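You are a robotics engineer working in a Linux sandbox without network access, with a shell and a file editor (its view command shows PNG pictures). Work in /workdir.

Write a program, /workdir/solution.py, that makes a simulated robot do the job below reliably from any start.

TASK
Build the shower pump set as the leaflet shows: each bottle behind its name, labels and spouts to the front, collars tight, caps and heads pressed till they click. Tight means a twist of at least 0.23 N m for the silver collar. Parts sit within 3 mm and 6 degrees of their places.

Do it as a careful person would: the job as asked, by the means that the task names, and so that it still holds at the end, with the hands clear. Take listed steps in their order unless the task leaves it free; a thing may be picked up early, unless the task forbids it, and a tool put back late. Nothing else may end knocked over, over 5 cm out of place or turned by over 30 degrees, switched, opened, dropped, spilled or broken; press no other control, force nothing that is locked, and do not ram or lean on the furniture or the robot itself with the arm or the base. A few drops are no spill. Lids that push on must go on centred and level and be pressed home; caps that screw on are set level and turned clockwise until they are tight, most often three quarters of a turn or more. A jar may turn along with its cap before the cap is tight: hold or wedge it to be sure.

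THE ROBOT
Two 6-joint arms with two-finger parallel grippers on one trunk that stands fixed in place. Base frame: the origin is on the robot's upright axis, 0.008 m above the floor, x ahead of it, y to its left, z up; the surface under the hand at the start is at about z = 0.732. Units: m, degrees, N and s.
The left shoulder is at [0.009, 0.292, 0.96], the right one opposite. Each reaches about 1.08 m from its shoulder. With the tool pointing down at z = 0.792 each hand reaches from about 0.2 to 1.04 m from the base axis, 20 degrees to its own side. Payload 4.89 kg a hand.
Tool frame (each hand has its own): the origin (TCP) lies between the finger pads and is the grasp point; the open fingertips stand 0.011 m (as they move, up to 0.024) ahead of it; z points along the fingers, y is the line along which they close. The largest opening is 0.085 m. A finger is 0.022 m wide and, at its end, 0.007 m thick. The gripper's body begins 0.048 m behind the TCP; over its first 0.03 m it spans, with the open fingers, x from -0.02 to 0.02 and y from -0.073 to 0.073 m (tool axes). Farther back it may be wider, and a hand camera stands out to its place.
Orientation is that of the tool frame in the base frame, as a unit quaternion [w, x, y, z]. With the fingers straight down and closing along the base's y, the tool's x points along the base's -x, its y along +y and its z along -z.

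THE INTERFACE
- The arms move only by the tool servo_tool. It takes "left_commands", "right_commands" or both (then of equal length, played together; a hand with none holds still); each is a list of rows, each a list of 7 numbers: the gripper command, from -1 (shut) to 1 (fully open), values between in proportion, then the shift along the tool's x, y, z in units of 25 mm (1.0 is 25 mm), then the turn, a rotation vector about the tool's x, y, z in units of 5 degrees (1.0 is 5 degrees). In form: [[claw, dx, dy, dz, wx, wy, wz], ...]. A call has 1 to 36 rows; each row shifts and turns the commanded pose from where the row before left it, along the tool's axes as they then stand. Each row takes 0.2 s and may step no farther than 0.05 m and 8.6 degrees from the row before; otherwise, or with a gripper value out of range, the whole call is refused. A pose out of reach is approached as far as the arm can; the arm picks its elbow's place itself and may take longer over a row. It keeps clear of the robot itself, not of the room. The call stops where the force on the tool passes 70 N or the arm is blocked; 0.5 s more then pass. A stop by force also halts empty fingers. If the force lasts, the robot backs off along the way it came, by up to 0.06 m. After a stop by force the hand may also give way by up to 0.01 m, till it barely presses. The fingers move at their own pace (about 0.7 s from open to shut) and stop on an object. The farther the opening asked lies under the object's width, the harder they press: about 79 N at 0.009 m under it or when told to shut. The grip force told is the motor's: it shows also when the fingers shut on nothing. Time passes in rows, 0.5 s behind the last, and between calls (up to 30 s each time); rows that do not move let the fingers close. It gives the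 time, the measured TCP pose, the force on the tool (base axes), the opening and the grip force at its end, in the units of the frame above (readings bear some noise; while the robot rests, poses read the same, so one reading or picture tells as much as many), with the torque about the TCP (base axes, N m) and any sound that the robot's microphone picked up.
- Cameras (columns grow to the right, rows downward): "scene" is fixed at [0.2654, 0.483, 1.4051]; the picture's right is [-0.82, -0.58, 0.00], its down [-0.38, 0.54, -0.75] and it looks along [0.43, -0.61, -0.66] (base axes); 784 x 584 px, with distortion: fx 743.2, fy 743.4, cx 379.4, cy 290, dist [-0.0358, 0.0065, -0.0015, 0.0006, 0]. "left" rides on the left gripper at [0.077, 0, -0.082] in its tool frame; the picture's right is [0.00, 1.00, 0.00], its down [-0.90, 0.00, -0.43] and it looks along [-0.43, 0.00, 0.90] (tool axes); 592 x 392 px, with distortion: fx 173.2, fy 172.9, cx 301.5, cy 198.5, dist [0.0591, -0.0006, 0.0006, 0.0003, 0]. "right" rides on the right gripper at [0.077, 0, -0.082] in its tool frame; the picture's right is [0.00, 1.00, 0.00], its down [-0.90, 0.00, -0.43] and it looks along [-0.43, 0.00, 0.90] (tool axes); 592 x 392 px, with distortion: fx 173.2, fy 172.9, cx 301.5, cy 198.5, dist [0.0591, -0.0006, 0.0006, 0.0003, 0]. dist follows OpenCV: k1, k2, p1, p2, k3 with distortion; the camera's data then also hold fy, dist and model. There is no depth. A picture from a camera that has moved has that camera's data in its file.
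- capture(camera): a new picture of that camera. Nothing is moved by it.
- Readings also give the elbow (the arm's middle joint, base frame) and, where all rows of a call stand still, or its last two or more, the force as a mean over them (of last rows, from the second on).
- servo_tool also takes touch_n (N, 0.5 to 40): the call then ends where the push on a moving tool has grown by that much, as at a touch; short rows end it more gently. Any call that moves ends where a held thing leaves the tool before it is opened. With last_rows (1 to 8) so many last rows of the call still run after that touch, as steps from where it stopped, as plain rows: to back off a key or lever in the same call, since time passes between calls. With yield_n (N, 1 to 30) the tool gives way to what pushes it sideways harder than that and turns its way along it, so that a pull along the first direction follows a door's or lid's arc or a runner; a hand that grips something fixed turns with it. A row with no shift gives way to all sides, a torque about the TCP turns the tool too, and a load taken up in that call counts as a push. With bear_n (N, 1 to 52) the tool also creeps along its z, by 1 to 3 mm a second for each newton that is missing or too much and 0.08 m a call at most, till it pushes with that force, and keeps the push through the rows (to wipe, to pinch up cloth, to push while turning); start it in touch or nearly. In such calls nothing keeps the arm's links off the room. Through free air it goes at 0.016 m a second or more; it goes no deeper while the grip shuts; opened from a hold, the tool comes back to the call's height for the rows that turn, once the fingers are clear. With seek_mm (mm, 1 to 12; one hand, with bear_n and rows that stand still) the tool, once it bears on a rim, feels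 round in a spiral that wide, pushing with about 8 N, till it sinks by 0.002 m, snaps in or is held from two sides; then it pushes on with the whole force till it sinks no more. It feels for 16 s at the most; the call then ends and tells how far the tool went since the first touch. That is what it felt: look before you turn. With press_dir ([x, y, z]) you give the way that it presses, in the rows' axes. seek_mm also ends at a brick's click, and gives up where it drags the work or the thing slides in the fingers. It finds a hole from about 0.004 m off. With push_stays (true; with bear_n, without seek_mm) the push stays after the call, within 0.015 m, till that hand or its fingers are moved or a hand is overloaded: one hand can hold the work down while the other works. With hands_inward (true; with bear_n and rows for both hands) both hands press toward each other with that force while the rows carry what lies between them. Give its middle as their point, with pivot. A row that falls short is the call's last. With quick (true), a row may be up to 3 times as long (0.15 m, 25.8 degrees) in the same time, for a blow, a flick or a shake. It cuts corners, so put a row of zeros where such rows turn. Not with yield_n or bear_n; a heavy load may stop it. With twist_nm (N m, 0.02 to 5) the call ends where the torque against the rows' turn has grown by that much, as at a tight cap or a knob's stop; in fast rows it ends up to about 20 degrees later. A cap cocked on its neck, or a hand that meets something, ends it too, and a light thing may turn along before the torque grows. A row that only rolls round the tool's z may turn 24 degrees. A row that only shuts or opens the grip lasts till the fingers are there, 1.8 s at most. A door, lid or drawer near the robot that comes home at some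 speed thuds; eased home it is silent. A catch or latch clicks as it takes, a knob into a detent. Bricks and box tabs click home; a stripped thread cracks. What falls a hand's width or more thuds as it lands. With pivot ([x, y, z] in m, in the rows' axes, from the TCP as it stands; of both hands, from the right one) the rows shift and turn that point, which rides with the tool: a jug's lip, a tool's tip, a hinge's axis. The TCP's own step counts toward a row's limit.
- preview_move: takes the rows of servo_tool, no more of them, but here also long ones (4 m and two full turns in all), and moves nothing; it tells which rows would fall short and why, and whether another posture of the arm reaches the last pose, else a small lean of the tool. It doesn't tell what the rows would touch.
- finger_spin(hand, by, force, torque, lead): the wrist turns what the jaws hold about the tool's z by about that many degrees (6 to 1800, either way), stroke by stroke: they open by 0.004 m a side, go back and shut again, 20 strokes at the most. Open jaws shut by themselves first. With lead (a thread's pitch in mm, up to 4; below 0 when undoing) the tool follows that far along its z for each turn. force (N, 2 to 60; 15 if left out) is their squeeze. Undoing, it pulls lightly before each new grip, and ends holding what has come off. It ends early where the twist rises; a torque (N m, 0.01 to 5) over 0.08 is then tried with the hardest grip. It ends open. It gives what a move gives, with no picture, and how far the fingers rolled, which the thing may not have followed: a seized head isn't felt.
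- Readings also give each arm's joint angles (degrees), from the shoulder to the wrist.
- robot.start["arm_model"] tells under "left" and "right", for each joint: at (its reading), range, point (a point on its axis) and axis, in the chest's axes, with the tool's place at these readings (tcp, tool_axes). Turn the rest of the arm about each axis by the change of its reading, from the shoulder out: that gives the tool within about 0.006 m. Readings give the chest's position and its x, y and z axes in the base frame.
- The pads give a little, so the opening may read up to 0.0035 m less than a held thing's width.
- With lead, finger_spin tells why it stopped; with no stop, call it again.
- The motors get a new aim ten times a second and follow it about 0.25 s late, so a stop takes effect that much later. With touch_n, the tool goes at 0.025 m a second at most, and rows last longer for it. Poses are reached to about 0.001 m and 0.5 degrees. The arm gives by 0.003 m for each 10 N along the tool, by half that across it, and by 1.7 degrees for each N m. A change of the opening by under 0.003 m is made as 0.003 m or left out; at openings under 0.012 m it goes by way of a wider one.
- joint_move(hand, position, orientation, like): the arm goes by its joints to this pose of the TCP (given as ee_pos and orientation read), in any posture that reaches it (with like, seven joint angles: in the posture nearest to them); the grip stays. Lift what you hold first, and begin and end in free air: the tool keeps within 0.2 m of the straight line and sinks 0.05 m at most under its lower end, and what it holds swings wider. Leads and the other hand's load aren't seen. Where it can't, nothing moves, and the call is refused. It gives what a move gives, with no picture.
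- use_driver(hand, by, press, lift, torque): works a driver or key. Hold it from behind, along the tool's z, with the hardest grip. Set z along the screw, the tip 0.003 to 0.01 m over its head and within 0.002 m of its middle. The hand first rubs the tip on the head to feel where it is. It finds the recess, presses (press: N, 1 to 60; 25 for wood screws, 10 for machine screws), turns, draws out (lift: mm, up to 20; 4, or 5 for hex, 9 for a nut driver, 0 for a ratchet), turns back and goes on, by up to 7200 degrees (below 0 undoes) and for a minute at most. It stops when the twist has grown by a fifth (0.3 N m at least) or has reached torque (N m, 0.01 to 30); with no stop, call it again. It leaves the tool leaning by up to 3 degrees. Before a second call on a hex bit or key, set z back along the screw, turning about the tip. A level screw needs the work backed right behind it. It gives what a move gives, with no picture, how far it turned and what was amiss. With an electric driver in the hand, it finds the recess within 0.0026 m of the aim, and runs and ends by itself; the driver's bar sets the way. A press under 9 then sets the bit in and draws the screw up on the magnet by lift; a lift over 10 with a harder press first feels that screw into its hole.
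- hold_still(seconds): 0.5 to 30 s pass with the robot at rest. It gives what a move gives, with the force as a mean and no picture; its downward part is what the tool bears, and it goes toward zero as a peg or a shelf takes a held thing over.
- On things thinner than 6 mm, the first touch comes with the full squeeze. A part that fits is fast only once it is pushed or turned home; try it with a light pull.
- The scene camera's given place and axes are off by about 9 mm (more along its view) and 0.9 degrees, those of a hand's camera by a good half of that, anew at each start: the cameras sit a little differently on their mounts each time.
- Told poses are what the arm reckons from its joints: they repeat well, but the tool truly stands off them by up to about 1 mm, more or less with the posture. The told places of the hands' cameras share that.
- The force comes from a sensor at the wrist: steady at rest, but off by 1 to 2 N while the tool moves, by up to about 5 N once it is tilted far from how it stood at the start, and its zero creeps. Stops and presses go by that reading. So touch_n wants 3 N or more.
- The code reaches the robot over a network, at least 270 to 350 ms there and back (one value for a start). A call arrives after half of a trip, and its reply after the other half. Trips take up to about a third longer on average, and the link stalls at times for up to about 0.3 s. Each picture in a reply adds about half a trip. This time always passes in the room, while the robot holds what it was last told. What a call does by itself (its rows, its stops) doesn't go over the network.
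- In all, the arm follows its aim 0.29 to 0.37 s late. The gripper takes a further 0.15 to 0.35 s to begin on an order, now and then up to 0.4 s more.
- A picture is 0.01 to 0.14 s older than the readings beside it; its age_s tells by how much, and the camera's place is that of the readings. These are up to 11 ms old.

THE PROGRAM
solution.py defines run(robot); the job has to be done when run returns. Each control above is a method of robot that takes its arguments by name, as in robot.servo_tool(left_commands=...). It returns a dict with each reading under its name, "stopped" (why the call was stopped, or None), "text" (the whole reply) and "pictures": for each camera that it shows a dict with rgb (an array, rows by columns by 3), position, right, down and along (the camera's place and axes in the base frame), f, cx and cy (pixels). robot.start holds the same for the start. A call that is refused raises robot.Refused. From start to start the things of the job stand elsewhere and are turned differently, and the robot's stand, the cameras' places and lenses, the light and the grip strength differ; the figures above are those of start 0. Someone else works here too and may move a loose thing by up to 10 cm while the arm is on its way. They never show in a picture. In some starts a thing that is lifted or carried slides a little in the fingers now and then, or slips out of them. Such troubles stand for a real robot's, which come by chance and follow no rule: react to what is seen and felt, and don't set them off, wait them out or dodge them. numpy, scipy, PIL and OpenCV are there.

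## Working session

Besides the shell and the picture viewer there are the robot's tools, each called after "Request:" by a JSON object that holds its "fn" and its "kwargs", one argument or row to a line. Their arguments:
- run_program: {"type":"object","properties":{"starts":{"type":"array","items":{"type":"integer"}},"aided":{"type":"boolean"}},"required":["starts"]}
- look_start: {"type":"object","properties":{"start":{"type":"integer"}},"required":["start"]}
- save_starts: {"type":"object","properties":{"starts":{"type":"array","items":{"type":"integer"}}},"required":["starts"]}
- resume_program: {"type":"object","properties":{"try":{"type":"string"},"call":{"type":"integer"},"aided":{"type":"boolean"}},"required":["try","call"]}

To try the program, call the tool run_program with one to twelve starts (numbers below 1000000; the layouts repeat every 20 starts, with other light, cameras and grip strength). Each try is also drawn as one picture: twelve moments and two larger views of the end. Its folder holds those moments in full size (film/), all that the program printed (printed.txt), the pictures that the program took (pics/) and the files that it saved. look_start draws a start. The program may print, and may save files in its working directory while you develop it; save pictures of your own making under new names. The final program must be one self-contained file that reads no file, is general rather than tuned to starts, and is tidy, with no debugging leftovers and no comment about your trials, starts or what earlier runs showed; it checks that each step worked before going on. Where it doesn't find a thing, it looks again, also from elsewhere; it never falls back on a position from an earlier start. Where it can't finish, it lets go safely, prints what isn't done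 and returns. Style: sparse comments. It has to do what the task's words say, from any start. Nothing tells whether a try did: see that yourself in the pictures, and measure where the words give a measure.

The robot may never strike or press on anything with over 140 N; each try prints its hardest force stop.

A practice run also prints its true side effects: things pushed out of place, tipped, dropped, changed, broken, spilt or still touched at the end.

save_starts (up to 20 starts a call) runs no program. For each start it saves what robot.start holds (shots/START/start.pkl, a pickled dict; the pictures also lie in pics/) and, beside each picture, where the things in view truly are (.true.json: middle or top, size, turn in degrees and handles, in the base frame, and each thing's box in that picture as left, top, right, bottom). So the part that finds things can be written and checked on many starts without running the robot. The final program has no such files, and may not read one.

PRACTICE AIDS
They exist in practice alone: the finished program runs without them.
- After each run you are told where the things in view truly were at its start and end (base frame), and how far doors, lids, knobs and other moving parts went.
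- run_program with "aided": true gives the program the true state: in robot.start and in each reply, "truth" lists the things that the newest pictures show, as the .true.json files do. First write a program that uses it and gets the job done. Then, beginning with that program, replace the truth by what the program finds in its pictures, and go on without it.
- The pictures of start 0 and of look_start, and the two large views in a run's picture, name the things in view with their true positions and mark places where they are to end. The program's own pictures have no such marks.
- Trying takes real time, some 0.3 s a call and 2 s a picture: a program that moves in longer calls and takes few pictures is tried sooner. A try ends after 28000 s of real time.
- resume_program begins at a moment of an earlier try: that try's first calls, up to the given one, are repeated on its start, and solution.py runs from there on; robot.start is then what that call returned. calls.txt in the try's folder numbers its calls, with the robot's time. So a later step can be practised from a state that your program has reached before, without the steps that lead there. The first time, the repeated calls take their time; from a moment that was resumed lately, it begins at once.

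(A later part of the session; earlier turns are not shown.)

View /workdir/pics/m.png

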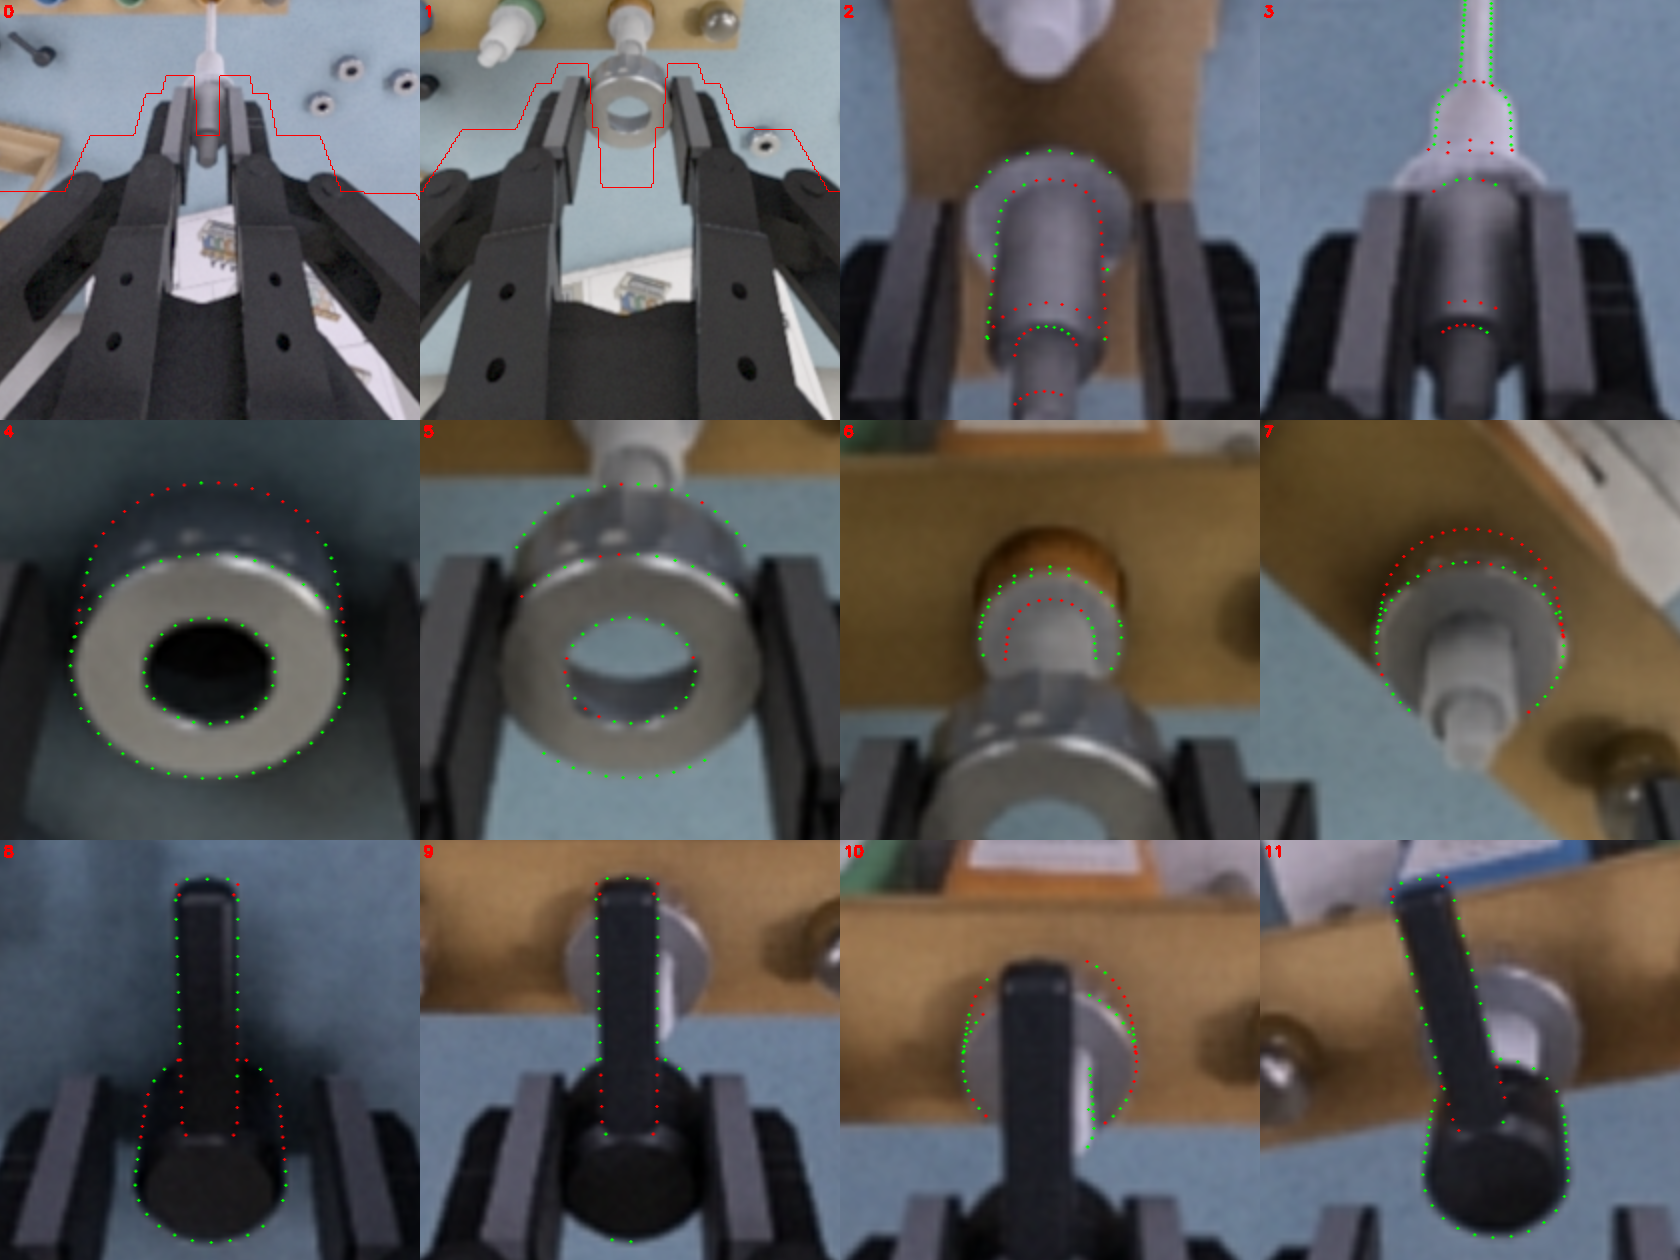

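```bash
cd /workdir && grep -v "sightings\|align" runs/018_start34/log.txt | grep -B22 -A3 "TROUBLE" | tail -28 | cut -c1-130; grep -h "sight tray\|stopped in\|TROUB" runs/018_start2[16]/log.txt | cut -c1-75 | awk '{printf "%s %s %s %s %s| ",$4,$5,$7,$8,$11}' | cut -c1-1500; sed -n '/tighten @/,/inspect/p' runs/018_start20/log.txt | head -34 | cut -c1-125
```

```text
   #148 t301 r travel n1 g8 -> 603.7 -385.4 798.1 y-12.9 F 0.7 -0.3 -0.2 T 0.01 gap 13.2/25  
--
  fit96 @163 held_at grate 0.69 d -0.2 -0.4 0.2 r -0.0 -0.4 0.3
  fit97 @163 sight stand 0.66 d -0.2 0.1 0.5 r -0.1 -0.1 -0.0
  fit98 @163 sight tray 0.81 d 0.3 -0.0 0.0 r -0.0 -0.1 0.1
   #164 t333 r go n2 g8 -> 901.8 -112.7 824.2 y152.8 F 0.4 0.5 0.3 T 0.0 gap 12.8/24  
  fit99 @165 held_at grate 0.70 d -0.1 0.0 -0.2 r -0.0 -0.1 0.0
  fit100 @165 held_at grate 0.70 d -0.1 0.0 -0.2 r -0.0 -0.2 0.0
  fit101 @165 sight stand 0.56 d -0.1 0.2 0.4 r -0.1 -0.5 0.1
  fit102 @165 sight tray 0.68 d -0.0 0.0 -0.0 r -0.0 -0.1 -0.0
   #172 t343 r feel n8 g8 touch_n=5 -> 901.6 -113.1 809.2 y152.8 F 0.5 0.9 -0.1 T -0.02 gap 12.8/24 stopped in row 5 (right hand):
   #173 t345 r go n2 g8 -> 902.0 -112.9 824.6 y153.4 F 0.5 0.9 0.1 T -0.02 gap 12.8/24  
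  fit103 @174 held_at grate 0.66 d 0.4 0.2 0.0 r 0.1 4.3 -0.3
  fit104 @174 held_at grate 0.67 d 0.8 0.2 0.1 r 0.1 5.9 -0.3
  fit105 @174 sight stand 0.61 d 0.1 0.1 0.0 r -0.0 -0.4 0.1
  fit106 @174 sight tray 0.68 d -0.1 0.1 -0.0 r 0.0 -0.1 -0.0
   #176 t349 r feel n12 g8 touch_n=5 -> 901.5 -112.1 808.1 y153.4 F 0.1 0.8 0.9 T -0.02 gap 13.2/24 stopped in row 9 (right hand):
   #177 t351 r go n2 g8 -> 902.6 -114.3 823.9 y153.3 F 0.4 0.6 -0.4 T -0.01 gap 13.2/24  
  fit107 @178 held_at grate 0.63 d 0.8 -0.2 0.1 r -0.1 7.1 0.0
  fit108 @178 held_at grate 0.64 d 1.2 -0.2 0.2 r -0.1 9.0 0.0
  fit109 @178 sight stand 0.60 d -0.5 0.0 0.4 r -0.1 -0.8 -0.1
  fit110 @178 sight tray 0.71 d -0.8 -0.4 -0.0 r 0.0 0.0 -0.3
   #180 t355 r feel n11 g8 touch_n=5 -> 903.4 -113.4 807.1 y153.4 F 0.6 0.8 0.9 T -0.01 gap 13.2/25 stopped in row 9 (right hand):
   #181 t357 r go n3 g8 -> 906.7 -115.6 824.2 y153.4 F -0.1 0.8 -0.5 T -0.01 gap 13.2/25  
TROUBLE ('grate', 0) the grate does not go into its seat
 set_down @181 right [602.5 -385.5 747.0 y77 t0]
 set_down @181 right [602.5 -385.5 747.0 y77 t0]
Traceback (most recent call last):
feel n5 touch_n=5 -> 788.8| tray 0.53 2.1 -0.0 -0.0| tray 0.53 -0.2 0.1 -0.0| feel n8 touch_n=5 -> 807.5| tray 0.52 0.1 -0.1 0.0| feel n9 touch_n=5 -> 807.5| tray 0.55 0.0 0.0 -0.0| feel n8 touch_n=5 -> 807.7| the grate not go seat| feel n6 touch_n=5 -> 777.6| tray 0.47 0.1 -0.1 -0.0| tray 0.57 -0.1 -0.0 0.0| feel n12 touch_n=5 -> 807.5| tray 0.51 0.3 -0.1 -0.0| feel n8 touch_n=5 -> 807.7| tray 0.57 0.2 0.4 -0.0| feel n8 touch_n=5 -> 808.0| the grate not go seat| feel n7 touch_n=5 -> 777.4| tray 0.54 -0.1 -0.5 -0.0| tray 0.60 0.0 0.2 0.0| feel n12 touch_n=5 -> 807.4| tray 0.56 0.1 0.1 0.0| feel n12 touch_n=5 -> 807.5| tray 0.56 0.2 -0.0 -0.0| feel n9 touch_n=5 ->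 807.8| the grate not go seat| feel n7 touch_n=5 -> 777.5| tray 0.54 -0.0 0.0 -0.1| tray 0.53 -0.0 -0.2 0.0| feel n10 touch_n=5 -> 807.5| tray 0.46 0.2 0.1 0.0| feel n8 touch_n=5 -> 807.4| tray 0.63 0.1 0.4 -0.0| feel n11 touch_n=5 -> 808.0| the grate not go seat| feel n7 touch_n=5 -> 777.3| tray 0.54 -0.0 -0.4 -0.0| tray 0.60 0.0 0.2 0.0| feel n12 touch_n=5 -> 807.3| tray 0.54 0.2 0.1 -0.0| feel n8 touch_n=5 -> 807.7| tray 0.46 0.3 0.0 -0.0| feel n12 touch_n=5 -> 808.0| the grate not go seat| feel n6 touch_n=5 -> 777.4| feel n5 touch_n=5 -> 794.4| tray 0.53 -0.8 -0.0 0.0| tray 0.58 2.4 -0.6 0.1| feel n9 touch_n=5 -> 814.1| tray 0.64 -0.1 0.1 0.0| feel n11 touch_n=5 -> 814.3| tray 0.60 0.1 -0.0 0.0| feel n13 touch_n=5 -> 815.0| the grate not go seat| feel n6 touch_n=5 -> 783.0| tray 0.51 -0.7 0.2 0.1| tray 0.65 0.6 -0
 tighten @379 left collar 481.5 -106.6 870.8 y-6 t0
   #380 t725 l grip n1 g22 -> 481.2 -106.9 899.5 y-6.8 F 0.6 0.6 0.9 T 0.0 gap 32.0/81  
   #381 t730 l tighten n18 g22 bear_n=10 twist_nm=0.2 -> 482.0 -107.3 897.9 y173.0 F -0.5 1.5 10.9 T 0.04 gap 32.0/80  
   #382 t731 l tighten n1 g22 -> 481.8 -106.5 898.0 y173.0 F 1.3 -1.0 3.0 T 0.05 gap 32.0/80  
   #383 t733 l grip n1 g39 -> 481.2 -106.5 896.7 y173.0 F -0.4 0.5 1.1 T 0.01 gap 38.7/0  
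   #384 t737 l tighten n16 g39 -> 481.1 -106.6 896.2 y120.4 F -0.7 0.8 0.3 T 0.02 gap 38.7/0  
   #385 t739 l grip n1 g22 -> 481.1 -106.6 896.4 y120.3 F -0.6 0.9 0.7 T 0.02 gap 31.5/71  
   #386 t746 l tighten n31 g22 bear_n=10 twist_nm=0.2 -> 481.4 -106.9 893.9 y170.4 F 0.7 2.0 8.8 T 0.04 gap 31.5/71  
   #387 t747 l tighten n1 g22 -> 481.8 -106.8 894.0 y170.4 F -0.4 1.2 4.9 T 0.04 gap 31.5/71  
   #388 t749 l grip n1 g39 -> 481.7 -106.7 894.0 y170.4 F -0.7 0.8 0.6 T 0.02 gap 39.3/0  
   #389 t753 l tighten n16 g39 -> 481.3 -106.8 892.3 y120.3 F -0.8 0.7 0.5 T 0.01 gap 39.3/0  
   #390 t755 l grip n1 g22 -> 481.3 -106.8 892.4 y120.3 F -0.6 0.6 1.0 T 0.01 gap 32.0/70  
   #391 t762 l tighten n31 g22 bear_n=10 twist_nm=0.2 -> 481.4 -106.7 889.7 y170.4 F 0.0 0.7 8.8 T 0.05 gap 32.0/70  
   #392 t763 l tighten n1 g22 -> 481.6 -106.9 889.8 y170.4 F -0.3 0.7 5.5 T 0.04 gap 32.0/70  
   #393 t766 l grip n1 g39 -> 481.6 -106.8 889.8 y170.4 F -0.4 1.3 1.2 T 0.02 gap 38.7/0  
   #394 t770 l tighten n16 g39 -> 481.0 -106.5 888.1 y120.4 F -0.3 0.6 1.1 T 0.01 gap 38.7/0  
   #395 t771 l grip n1 g22 -> 481.0 -106.5 888.0 y120.2 F -0.6 0.9 1.1 T 0.01 gap 32.5/76  
   #396 t778 l tighten n30 g22 bear_n=10 twist_nm=0.2 -> 481.0 -107.1 885.3 y-179.9 F -0.9 1.3 8.4 T 0.05 gap 32.5/76  
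   #397 t780 l tighten n1 g22 -> 481.6 -106.7 885.4 y-179.9 F -0.7 -0.6 3.4 T 0.04 gap 32.5/76  
   #398 t781 l grip n1 g39 -> 480.4 -106.4 883.5 y-179.9 F -1.1 0.8 0.9 T 0.01 gap 38.7/0  
   #399 t785 l tighten n16 g39 -> 480.8 -106.4 884.0 y120.3 F -0.5 0.2 0.8 T 0.02 gap 38.7/0  
   #400 t787 l grip n1 g22 -> 480.7 -106.4 883.9 y120.1 F -0.2 0.5 1.0 T 0.02 gap 32.5/75  
   #401 t790 l tighten n30 g22 bear_n=10 twist_nm=0.2 -> 481.6 -106.4 883.5 y46.2 F -0.2 0.6 1.5 T -0.54 gap 32.5/74 stopped 
   #402 t791 l tighten n2 g22 bear_n=10 -> 482.0 -106.9 883.3 y45.0 F -1.1 0.9 11.7 T 0.07 gap 32.5/74  
   #403 t792 l tighten n2 g22 bear_n=10 -> 482.0 -106.5 883.4 y42.7 F -1.0 1.1 9.9 T 0.15 gap 32.5/74  
   #404 t794 l tighten n2 g22 bear_n=10 -> 482.1 -106.6 883.3 y41.6 F -2.3 1.7 10.1 T 0.73 gap 32.5/75  
   #405 t795 l tighten n1 g22 -> 482.1 -106.5 883.4 y41.2 F -1.3 1.0 4.0 T 0.73 gap 32.5/75  
   #406 t796 l grip n1 g39 -> 482.0 -106.5 881.8 y40.1 F -0.7 0.9 1.5 T 0.03 gap 38.7/0  
   #407 t798 l go n5 g39 -> 481.6 -105.6 951.4 y40.1 F -0.9 0.8 0.4 T 0.01 gap 38.7/0  
 inspect @407 left collar 481.5 -106.6 854.7 y-6 t0 [-62.7 34.4 129.2 y90 t0]
 tighten @426 left collar 474.5 -169.2 871.1 y-7 t0
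   #427 t833 l grip n1 g22 -> 474.4 -169.0 900.4 y-6.7 F -0.7 0.9 1.2 T 0.04 gap 32.0/81  
   #428 t838 l tighten n18 g22 bear_n=10 twist_nm=0.2 -> 474.3 -168.7 899.0 y173.5 F -1.2 2.0 9.4 T 0.06 gap 32.0/81  
   #429 t839 l tighten n1 g22 -> 474.2 -168.4 899.0 y173.5 F 0.4 2.5 3.6 T 0.06 gap 32.0/81  
```

```bash
cd /workdir && wc -l src/*.py && cat src/a_shapes.py && cat build.py
```

```text
  207 src/a_shapes.py
  323 src/b_vision.py
  127 src/c_arm.py
  149 src/d_plan.py
  439 src/e_job.py
 1245 total
"""Builds the shower pump set: finds the parts with the hand cameras and fits them in the leaflet's order."""
import collections
import copy
import functools
import itertools

import cv2
import numpy as np
from scipy import fft, ndimage
from scipy.spatial import ConvexHull
from scipy.spatial.transform import Rotation

MM = 0.001
UP = np.array([0.0, 0.0, 1.0])
SIDES = {'left': 1, 'right': -1}


def turn(degrees, axis=UP):
    return Rotation.from_rotvec(np.radians(degrees) * np.asarray(axis, float)).as_matrix()


def unit(v):
    return v / np.maximum(np.linalg.norm(v, axis=-1, keepdims=True), 1e-12)


def wrap(degrees):
    return (degrees + 180) % 360 - 180


def heading(v):
    return np.degrees(np.arctan2(v[1], v[0]))


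class Pose:
    def __init__(self, p=(0, 0, 0), R=np.eye(3)):
        self.p, self.R = np.array(p, float), R

    def __matmul__(self, other):
        return Pose(self.p + self.R @ other.p, self.R @ other.R)

    def inverse(self):
        return Pose(-self.p @ self.R, self.R.T)

    def to_world(self, points):
        return points @ self.R.T + self.p

    def to_local(self, points):
        return (points - self.p) @ self.R

    def shifted(self, by):
        return Pose(self.p + by, self.R)

    def raised(self, by):
        return self.shifted(by * UP)

    def nudged(self, twist):
        return self @ Pose(twist[:3], Rotation.from_rotvec(twist[3:]).as_matrix())

    @property
    def yaw(self):
        return heading(self.R[:, 0])

    @property
    def tilt(self):
        return np.degrees(np.arccos(np.clip(self.R[2, 2], -1, 1)))


# Shapes, in mm for a set of nominal size. The front of every part is its -y side.

def oblong(half_x, half_y, z, corner=0.0, x=0.0, y=0.0):
    n = 6 if corner else 1
    angle = (np.arange(4 * n) + 0.5) * np.pi / (2 * n)
    way = np.c_[np.cos(angle), np.sin(angle)]
    flat = np.sign(way) * [half_x - corner, half_y - corner] + way * corner / np.cos(angle[0]) + [x, y]
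    return np.c_[flat, np.full(4 * n, z)]


def circle(radius, z, x=0.0, y=0.0):
    return oblong(radius, radius, z, radius, x, y)


def block(half_x, half_y, bottom, top, **place):
    return np.r_[oblong(half_x, half_y, bottom, **place), oblong(half_x, half_y, top, **place)]


def lathe(*profile, **place):
    return np.vstack([circle(radius, z, **place) for radius, z in profile])


def front_patch(half_x, bottom, top, y, x=0.0):
    return oblong(half_x, (top - bottom) / 2, y, x=x, y=(top + bottom) / 2)[:, [0, 2, 1]]


class Shape:
    """Convex pieces and outlines drawn on their faces, sampled as edge points."""

    def __init__(self, pieces, outlines=(), spacing=2.5):
        self.pieces = [piece * MM for piece in pieces]
        self.corners = np.vstack(self.pieces)
        self.planes, edges = [], []
        for piece in self.pieces:
            hull = ConvexHull(piece)
            self.planes.append(np.unique(hull.equations.round(6), axis=0))
            normals = hull.equations[:, :3]
            for face, k in np.ndindex(hull.neighbors.shape):
                other = hull.neighbors[face, k]
                bend = normals[face] @ normals[other]
                if face < other and bend < 0.9999:
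                    edges.append((*piece[np.delete(hull.simplices[face], k)], normals[face], normals[other], bend < 0.6))
        for line in outlines:
            normal = unit(np.cross(line[1] - line[0], line[2] - line[1]))
            edges += [(a * MM, b * MM, normal, normal, True) for a, b in zip(line, np.roll(line, -1, axis=0))]
        rows = []
        for a, b, left, right, sharp in edges:
            length = np.linalg.norm(b - a)
            n = max(1, round(length / (spacing * MM)))
            rows += [(*a + (b - a) * (i + 0.5) / n, *(b - a) / n, *left, *right, sharp) for i in range(n)]
        rows = np.array(rows)
        self.points, self.steps, self.left, self.right = np.hsplit(rows[:, :12], 4)
        self.sharp = rows[:, 12] > 0
        self.middle = (self.corners.min(0) + self.corners.max(0)) / 2
        self.core = self.middle + (self.points[::5] - self.middle) * 0.85


SLOT_X, POST_X, RACK_X = (-62, 0, 62), (-110, 110), (-45, 0, 45)
ROW_Y, RECESS_Y, RACK_TOP = 34, -36, 125.5
LABEL, ABOVE_LABEL = front_patch(18, 29, 82, -23.8), front_patch(16, 86, 96, -23.8)
NAME_TAGS = [front_patch(27, 3, 12, -66.1, x) for x in SLOT_X]
SHAPES = {
    'stand': Shape([block(125, 34, 0, 18, y=-32), block(125, 32, 0, 36, y=ROW_Y)]
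                   + [lathe((5.8, 36), (5.8, 113.5), x=x, y=ROW_Y) for x in POST_X]
                   + [lathe((3.5, 113.5), (3.5, 134), x=x, y=ROW_Y) for x in POST_X],
                   [oblong(25, 25, 36, x=x, y=ROW_Y) for x in SLOT_X], 4),
    'tray': Shape([block(94.7, 20.8, 0, 16.5, corner=4)], spacing=4),
    'grate': Shape([block(90.6, 16.4, 2, 7), lathe((6.8, 7), (6.8, 23.5))],
                   [oblong(3.2, 11.6, 7, x=14.47 * (k - 5.5)) for k in range(12)], 4),
    'bottle': Shape([np.r_[block(23.7, 23.7, 0, 97, corner=6.7), oblong(22, 22, 99, 5)], lathe((11.7, 99), (11.7, 123.5))],
                    [circle(9.4, 123.5), LABEL], 4),
    'plate': Shape([block(125, 23, 0, 10)], [circle(13.3, 10, x) for x in SLOT_X] + [circle(4.4, 10, x) for x in POST_X], 4),
    'cap': Shape([lathe((9.3, 0), (9.3, 16), (8, 18.5), (3.5, 20.5))]),
    'pump': Shape([lathe((11.5, 0), (11.5, 2.7)), lathe((7, 2.7), (7, 28)), lathe((3.6, 28), (3.6, 38)),
                   lathe((6, -28), (6, 0)), lathe((2.7, -109), (2.7, -28))]),
    'collar': Shape([lathe((15.8, 0), (15.6, 15.6))], [circle(7.4, 15.6)]),
    'head': Shape([lathe((10.8, 0), (10.8, 18), (8.8, 20)),
                   np.r_[block(3.8, 18, 14.5, 18.2, y=-27.8), block(2.8, 18, 13.5, 19.2, y=-27)]]),
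    'rack': Shape([block(75, 20, 118, RACK_TOP), block(75, 39, 0, 10)] + [block(4, 20, 10, 118, x=x) for x in (-71, 71)], spacing=5),
    'leaflet': Shape([np.r_[block(195, 85, 0, 5, y=85), block(195, 10, 0, 255, y=155)]], spacing=20),
    'edge': Shape([block(195, 0.3, 0, 1)], spacing=4),
}
SYMMETRY = dict(stand=360, head=360, tray=180, grate=180, plate=180, rack=180, edge=180, bottle=90, cap=0, pump=0, collar=0)


class Thing:
    def __init__(self, kind, pose, scale):
        self.kind, self.shape, self.pose, self.scale = kind, SHAPES[kind], pose, scale
        self.colours = collections.defaultdict(list)

    def to_world(self, points):
        return self.pose.to_world(np.asarray(points) * self.scale)

    def to_local(self, points):
        return self.pose.to_local(points) / self.scale

    @property
    def corners(self):
        return self.to_world(self.shape.corners)

    def edges(self, eye):
        """Points on the contours and creases that face the eye, and the steps between them."""
        shape = self.shape
        sight = self.to_local(eye) - shape.points
        left, right = (sight * shape.left).sum(1) > 0, (sight * shape.right).sum(1) > 0
        shown = np.where(shape.sharp, left | right, left ^ right)
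        return self.to_world(shape.points[shown]), shape.steps[shown] @ self.pose.R.T * self.scale

    def contains(self, points):
        local = self.to_local(points)
        return np.any([(local @ planes[:, :3].T + planes[:, 3]).max(1) < 0 for planes in self.shape.planes], axis=0)

    def overlaps(self, other):
        if np.linalg.norm(self.pose.p - other.pose.p) > 0.3:
            return False
        return any(a.contains(b.to_world(b.shape.core)).any() for a, b in ((self, other), (other, self)))

    def hides(self, points, eye, margin):
        start, end = self.to_local(points), self.to_local(eye)
        hidden = np.zeros(len(points), bool)
        way = unit(start - end)
        for piece, planes in zip(self.shape.pieces, self.shape.planes):
            middle = piece.mean(0) - end
            radius = np.linalg.norm(np.ptp(piece, axis=0)) * 0.6 + margin
            near = np.flatnonzero(middle @ middle - (way @ middle) ** 2 < radius ** 2)
            if len(near):
                a = start[near] @ planes[:, :3].T + planes[:, 3] - margin
                b = planes[:, :3] @ end + planes[:, 3] - margin
                cut = a / (a - b + 1e-12)
                enter, leave = np.where(a > b, cut, 0).max(1), np.where(a > b, 1, cut).min(1)
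                hidden[near] |= np.maximum(enter, 0) < np.minimum(leave, 1)
        return hidden


def place(group, pose):
    """Moves a group of things as one, so that the first has this pose."""
    change = pose @ group[0].pose.inverse()
    for thing in group:
        thing.pose = change @ thing.pose
        thing.pose.R = Rotation.from_matrix(thing.pose.R).as_matrix()
# python build.py [final | RUN_DIR CALL] [hook.py]
import glob,sys,pickle,base64
s=''.join(open(f).read() for f in sorted(glob.glob('/workdir/src/[a-z]_*.py'))); a=sys.argv[1:]
if a[:1]!=['final']:
    s+=open('/workdir/dev/debug.py').read()
    if a and a[-1].endswith('.py'): s+=open(a.pop()).read()
    if a: s+=f"STATE = {base64.b64encode(pickle.load(open(f'/workdir/runs/{a[0]}/dbg.pkl','rb'))['states'][int(a[1])])!r}\n"
compile(s,'solution.py','exec'); open('/workdir/solution.py','w').write(s)
```

```bash
cd /workdir && cat src/b_vision.py
```

```text
def fingertip(gap):
    """How far the fingertips stand ahead of the TCP."""
    return -0.03315 + np.sqrt(0.05715 ** 2 - (gap / 2 - 0.0058) ** 2)


def hand_boxes(gap):
    """The hand as boxes (x0, x1, y0, y1, z0, z1) in tool axes, each mirrored in y."""
    pad, tip = gap / 2 / MM, fingertip(gap) / MM
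    elbow = 62 + pad / 4
    boxes = [(-11.5, 11.5, pad, pad + 7.5, tip - 38, tip), (-7.5, 7.5, pad + 7, pad + 14, tip - 38, tip - 6),
             (-16, 16, pad - 2, pad + 24, -48, tip - 38), (-19.5, 19.5, pad - 8, pad + 13, -48, tip - 42),
             (-19.5, 19.5, 0, 44, -107, -48), (-14, 14, 0, (pad + 28 + elbow) / 2, -60, tip - 54),
             (-14, 14, 0, elbow + 1, -97, -52), (-39, 39, 0, 39, -200, -107), (-57, -30, 0, 25, -125, -86),
             (39, 105, 0, 15, -130, -78), (-65, 65, 0, 65, -300, -182)]
    return np.array(boxes) * MM


# Seeing

class View:
    """A hand camera's picture. `mount` corrects the told camera pose and is shared by that camera's views."""

    def __init__(self, picture, mount, tool, gap):
        self.rgb, self.mount, self.tool, self.gap = np.asarray(picture['rgb']), mount, tool, gap
        u, _, vt = np.linalg.svd(np.array([picture['right'], picture['down'], picture['along']]).T)
        self.told = Pose(picture['position'], u @ vt)
        self.focal = np.array([picture['f'], picture.get('fy', picture['f'])])
        self.centre = np.array([picture['cx'], picture['cy']]) - 0.5
        self.dist = np.array(picture.get('dist', np.zeros(5)), float)

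    @property
    def camera(self):
        return self.told.nudged(self.mount)

    def project(self, points):
        q = self.camera.to_local(points)
        depth = np.maximum(q[..., 2], 1e-4)
        x, y = q[..., 0] / depth, q[..., 1] / depth
        r2 = x * x + y * y
        k1, k2, p1, p2, k3 = self.dist
        grow = r2 * (k1 + r2 * (k2 + r2 * k3))
        bend = np.stack([x * grow + 2 * p1 * x * y + p2 * (r2 + 2 * x * x),
                         y * grow + 2 * p2 * x * y + p1 * (r2 + 2 * y * y)], -1)
        return (np.stack([x, y], -1) + bend * (r2 < 7)[..., None]) * self.focal + self.centre

    def open_area(self):
        """1 where the hand doesn't block the picture."""
        mask = np.zeros(self.rgb.shape[:2], np.uint8)
        mask[2:-2, 2:-2] = 1
        for box, side in itertools.product(hand_boxes(self.gap)[:7], (1, -1)):
            corners = np.array(list(itertools.product(box[0:2], box[2:4] * side, box[4:6])))
            pixels = np.clip(self.project(self.tool.to_world(corners)), -3000, 3000)
            cv2.fillConvexPoly(mask, cv2.convexHull(pixels.round().astype(np.int32)), 0)
        return cv2.erode(mask, np.ones((5, 5), np.uint8)).astype(np.float32)

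    def slopes(self):
        smooth = cv2.GaussianBlur(self.rgb.astype(np.float32), (0, 0), 0.6)
        return [cv2.Scharr(smooth, -1, dx, 1 - dx, scale=1 / 32) for dx in (1, 0)]


def sample(image, pixels):
    return cv2.remap(image, pixels.astype(np.float32), None, cv2.INTER_LINEAR)


class Match:
    """Edge points of a model in one view, and the picture's edges along each point's normal."""
    OFFSETS = np.arange(-12, 12.1, 0.5)

    def __init__(self, view, points, steps):
        self.points, self.pull, self.weight = points, np.zeros((0, 3)), np.zeros(0)
        self.peaks = self.trust = np.zeros((0, 5))
        if not len(points):
            return
        pixels = view.project(points)
        rates = np.stack([view.project(points + 1e-5 * axis) - pixels for axis in np.eye(3)], 1) / 1e-5
        along = np.einsum('nk,nkj->nj', steps, rates)
        normal = unit(along[:, ::-1] * [1, -1])
        self.pull = np.einsum('nkj,nj->nk', rates, normal)
        self.weight = np.minimum(np.linalg.norm(along, axis=1) / 4, 1)
        spots = pixels[:, None] + self.OFFSETS[:, None] * normal[:, None]
        gx, gy = (sum(sample(slope, spots + k * along[:, None]) for k in (-0.35, 0, 0.35)) / 3 for slope in view.slopes)
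        nx, ny = normal.T[:, :, None, None]
        across, aside = np.linalg.norm(gx * nx + gy * ny, axis=2), np.linalg.norm(gx * ny - gy * nx, axis=2)
        before, here, after = across[:, :-2], across[:, 1:-1], across[:, 2:]
        strength = np.maximum(here - 1.5 * aside[:, 1:-1], 0) * (here > before) * (here >= after)
        place = self.OFFSETS[1:-1] + 0.25 * np.clip((after - before) / np.maximum(2 * here - before - after, 1e-6), -1, 1)
        best = np.argsort(-strength, axis=1)[:, :5]
        self.peaks, strength = np.take_along_axis(place, best, 1), np.take_along_axis(strength, best, 1)
        self.trust = strength ** 2 / (strength ** 2 + 25) * np.sqrt(strength / (strength[:, :1] + 1e-6))

    def rates(self, frame):
        """Pixels moved along each normal for each unit of a twist in that frame."""
        return np.c_[self.pull @ frame.R, np.cross(self.points - frame.p, self.pull) @ frame.R]

    @property
    def hits(self):
        return self.weight @ (self.trust * np.exp(-0.5 * self.peaks ** 2)).max(1)


def visible(points, thing, view, others):
    shown, eye = sample(view.open_area, view.project(points)[None])[0] > 0.99, view.camera.p
    for other in {thing, *others}:
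        if shown.any():
            shown[shown] = ~other.hides(points[shown], eye, -0.3 * MM if other is thing else MM)
    return shown


def match(thing, view, others):
    points, steps = thing.edges(view.camera.p)
    shown = visible(points, thing, view, others)
    return Match(view, points[shown], steps[shown])


def settle(matches, rates, so_far, search):
    """The step, in units of the prior's spread, that best lays the edge points on edges."""
    peaks, trust, weight = (np.concatenate([getattr(m, key) for m in matches]) for key in ('peaks', 'trust', 'weight'))

    def closeness(step, blur):
        return trust * np.exp(-0.5 * ((peaks - (rates @ step)[:, None]) / blur) ** 2)

    def merit(step, blur):
        return weight @ closeness(step, blur).max(1) - 0.3 * ((so_far + step) ** 2).sum()

    def descend(step):
        for blur in (2, 1.6, 1.3, 1, 0.8, 0.7, 0.6, 0.6)[0 if search else 3:]:
            share = closeness(step, blur)
            share *= (weight / (share.sum(1) + 0.1))[:, None]
            step = np.linalg.solve(rates.T * share.sum(1) @ rates + 0.5 * np.eye(len(step)),
                                   rates.T @ (share * peaks).sum(1) - 0.5 * so_far)
        return step

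    guesses = np.random.default_rng(0).normal(size=(search, len(so_far)))
    starts = [0 * so_far] + sorted(guesses, key=lambda step: -merit(step, 1.5))[:4]
    return max(map(descend, starts), key=lambda step: merit(step, 0.8))


def spread(x=0.0, y=0.0, z=0.0, roll=0.0, pitch=0.0, yaw=0.0):
    return np.r_[np.array([x, y, z]) * MM, np.radians([roll, pitch, yaw])]


def fit(group, views, others, slack, frame=None):
    """Lays a rigid group onto its edges in the views; returns the share of edges found and the first thing's pose."""
    others, group = [thing for thing in others if thing not in group], [copy.copy(thing) for thing in group]
    frame, total = frame or group[0].pose, np.zeros(6)
    for search in (200, 0):
        matches = [match(thing, view, others + group) for thing in group for view in views]
        if sum(m.weight.sum() for m in matches) < 3:
            return 0.0, group[0].pose
        step = settle(matches, np.vstack([m.rates(frame) for m in matches]) * slack, total, search)
        total += step
        place(group, frame.nudged(step * slack) @ frame.inverse() @ group[0].pose)
        frame = frame.nudged(step * slack)
    return sum(m.hits for m in matches) / sum(m.weight.sum() for m in matches), group[0].pose


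HAND_OUTLINE = MM * np.array([
    [(4, 42.6, 11.1), (-8, 42.6, 10.9)], [(-10.9, 42.5, 6), (-11.1, 42.5, -22)],
    [(6.5, 66.1, -32.6), (6.5, 61.9, -31)], [(12.2, 73.1, -40.7), (12.1, 71.4, -55.1)],
    [(9.7, 14, -48), (9.7, 8.3, -48)], [(9.7, 6, -48.5), (9.7, 1.2, -49.8)]])


def fit_mount(views, slack):
    """Corrects a camera's mount until the open hand's outline lies where its pictures show it."""
    view = copy.copy(views[0])
    vars(view).pop('slopes', None)
    told = [v.tool.inverse() @ v.told for v in views]
    view.told = Pose(np.mean([t.p for t in told], 0), Rotation.from_matrix([t.R for t in told]).mean().as_matrix())
    view.rgb = np.mean([v.rgb for v in views], 0)
    lines = np.r_[HAND_OUTLINE, HAND_OUTLINE * [1, -1, 1]]
    points = np.linspace(lines[:, 0], lines[:, 1], 10).reshape(-1, 3)
    steps = np.tile((lines[:, 1] - lines[:, 0]) / 10, (10, 1))
    if not view.mount.any():
        slope = np.hypot(*view.slopes).sum(2) / (view.rgb.sum(2) + 60)
        shifts = np.mgrid[-18:18:1.5, -18:18:1.5, -30:30:1.5].reshape(3, -1).T * MM
        pixels = view.project(points - (shifts @ view.told.R.T)[:, None])
        view.mount[:3] = shifts[np.sqrt(sample(cv2.GaussianBlur(slope, (0, 0), 2), pixels)).sum(1).argmax()]
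    total = np.zeros(6)
    for search in (1, 0, 0):
        found = Match(view, points, steps)
        found.weight[:] = 10
        step = settle([found], -found.rates(view.camera) * slack, total, search)
        total += step
        view.mount += step * slack


def calibrate(things, views, table):
    """Fits the things, their common size, the table's height and the camera mounts together; returns that height."""
    mounts = list({id(view.mount): view.mount for view in views}.values())
    slack = np.array([spread(5, 5, yaw=5)] * len(things) + [spread(0.05, 0.05, 0.05, 0.3, 0.3, 0.3)] * len(mounts))
    slack = np.r_[slack.ravel(), 0.03, 0.005]
    for search in (1, 0, 0):
        matches, rates = [], []
        for view, thing in itertools.product(views, things):
            found = match(thing, view, things)
            own, camera = found.rates(thing.pose), -found.rates(view.camera)
            growth = (found.pull * (found.points - [*thing.pose.p[:2], table])).sum(1)
            rates.append(np.column_stack([own * (t is thing) for t in things] + [camera * (m is view.mount) for m in mounts]
                                         + [growth, found.pull[:, 2]]))
            matches.append(found)
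        *twists, growth, rise = settle(matches, np.vstack(rates) * slack, 0 * slack, search) * slack
        twists = np.reshape(twists, (-1, 6))
        for thing, twist in zip(things, twists):
            thing.pose = thing.pose.nudged(twist).raised(rise + growth * (thing.pose.p[2] - table))
            thing.scale *= 1 + growth
        for mount, twist in zip(mounts, twists[len(things):]):
            mount += twist
        table += rise
    return table


class Overhead:
    """The edges of several views laid onto level planes over an area (x0, x1, y0, y1)."""
    STEP = 2 * MM

    def __init__(self, views, area):
        self.views, self.origin, self.levels = views, np.array(area[::2]), {}
        self.size = [fft.next_fast_len(int(np.ptp(span) / self.STEP)) for span in (area[:2], area[2:])]
        self.xy = self.origin + np.dstack(np.indices(self.size)) * self.STEP

    def pictures(self, z):
        coarse = cv2.resize(np.dstack([self.xy, np.full(self.size, z)]), [n // 3 for n in self.size[::-1]])
        for view in self.views:
            sight = view.camera.p - coarse
            detail = sight[..., 2] ** 2 / np.linalg.norm(sight, axis=2) ** 4
            maps = cv2.resize(np.dstack([view.project(coarse), detail]).astype(np.float32), self.size[::-1])
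            yield sample(view.rgb, maps[..., :2]).astype(np.float32), sample(view.open_area, maps[..., :2]) * maps[..., 2]

    def edges(self, z):
        """Edge strength, with twice the edge normal's angle as its phase."""
        total, weights = 0, 0.3
        for flat, weight in self.pictures(z):
            gx, gy = (cv2.Sobel(flat, -1, dy, 1 - dy, scale=1 / 8) for dy in (0, 1))
            edge = ((gx + 1j * gy) ** 2).sum(2)
            total, weights = total + weight * edge / (abs(edge) + 60), weights + weight
        return total / weights

    def spectrum(self, z):
        key = round(z / (2 * MM))
        if key not in self.levels:
            self.levels[key] = fft.fft2(ndimage.gaussian_filter(self.edges(key * 2 * MM), 0.7))
        return self.levels[key]

    def search(self, thing, count):
        """The best places and turns for a thing that keeps its height and its lean."""
        points, steps = thing.edges(thing.pose.p + 100 * UP)
        flat = (points[:, :2] - thing.pose.p[:2]) @ [1, 1j] / self.STEP
        along = steps[:, :2] @ [1, 1j]
        share = abs(along) / abs(along).sum()
        level = np.round((points[:, 2].max() - points[:, 2]) / (8 * MM))
        groups = [level == k for k in set(level) if share[level == k].sum() > 0.12]
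        period = SYMMETRY[thing.kind] if thing.pose.tilt % 180 < 1 else 360
        best, best_yaw = np.full(self.size, -1.0), np.zeros(self.size)
        for yaw in np.arange(0, period + 0.1, min(120 / abs(flat).max(), 8)):
            spin, total = np.exp(1j * np.radians(yaw)), 0
            for group in groups:
                template, spots = np.zeros(self.size, np.complex64), np.round(flat[group] * spin)
                np.add.at(template, (spots.real.astype(int), spots.imag.astype(int)),
                          -share[group] * np.exp(2j * np.angle(along[group] * spin)))
                total = total + self.spectrum(points[group, 2].mean()) * fft.fft2(template).conj()
            score = fft.ifft2(total).real
            best_yaw[score > best] = yaw
            best = np.maximum(best, score)
        peaks = best == ndimage.maximum_filter(best, 9)
        return [(score, Pose([*xy, thing.pose.p[2]], turn(yaw) @ thing.pose.R)) for score, xy, yaw in
                sorted(zip(best[peaks], self.xy[peaks], best_yaw[peaks]), key=lambda peak: -peak[0])[:count]]


def sightings(group, overhead, others, count):
    """Likely poses of a group that keeps its height and lean, best first, each with the share of edges found."""
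    group, found = [copy.copy(thing) for thing in group], []
    for score, pose in overhead.search(group[0], 400):
        place(group, pose)
        if len(found) < count and not any(group[0].overlaps(other) for other in others):
            shown, pose = fit(group, overhead.views, others, spread(2, 2, yaw=3), Pose(pose.p))
            found.append((shown + score, shown, pose))
    return [entry[1:] for entry in sorted(found, key=lambda entry: -entry[0])]


def straight_edge(views, area, z, scales):
    """The longest clear edge in an area, as a pose that faces the robot and a scale."""
    overhead = Overhead(views, area)
    (_, pose), scale = max(((overhead.search(Thing('edge', Pose(z * UP), scale), 1)[0], scale) for scale in scales),
                           key=lambda entry: entry[0][0] * entry[1] ** 0.6)
    return Pose(pose.p, turn(pose.yaw % 180 - 180)), scale


def tint(thing, patch, view, others):
    """The hue (log colour less its mean) of a patch on a thing, or None where the view doesn't show it."""
    inner = patch.mean(0) + (patch - patch.mean(0)) * 0.7
    points = thing.to_world(MM * np.linspace(np.linspace(*inner[:2], 7), np.linspace(*inner[:1:-1], 7), 5).reshape(-1, 3))
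    outward = thing.pose.R @ unit(np.cross(patch[1] - patch[0], patch[2] - patch[1]))
    if unit(view.camera.p - points.mean(0)) @ outward < 0.25:
        return None
    shown = visible(points, thing, view, others)
    if shown.mean() < 0.4:
        return None
    colour = np.log(np.median(sample(view.rgb, view.project(points[shown])[None])[0], axis=0) + 5)
    return colour - colour.mean()


def note_colours(things, view):
    """Keeps the hues of the stand's names and of the bottles, and how pale each side of a bottle is."""
    for thing in things:
        if thing.kind == 'stand':
            for slot, tag in enumerate(NAME_TAGS):
                hue = tint(thing, tag, view, things)
                if hue is not None:
                    thing.colours[slot].append(hue[0] - hue[2])
        if thing.kind == 'bottle':
            for yaw in range(0, 360, 90):
                body, label = (tint(thing, patch @ turn(yaw), view, things) for patch in (ABOVE_LABEL, LABEL))
                if body is not None and label is not None:
                    thing.colours[yaw].append((body - label) @ unit(body))
                    thing.colours['body'].append(body[0] - body[2])


def label_turn(bottle):
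    """The turn that brings the label to the front: the palest side, or one not yet seen if none is pale."""
    return max(range(0, 360, 90), key=lambda yaw: np.median(bottle.colours[yaw] or 0.1))
```

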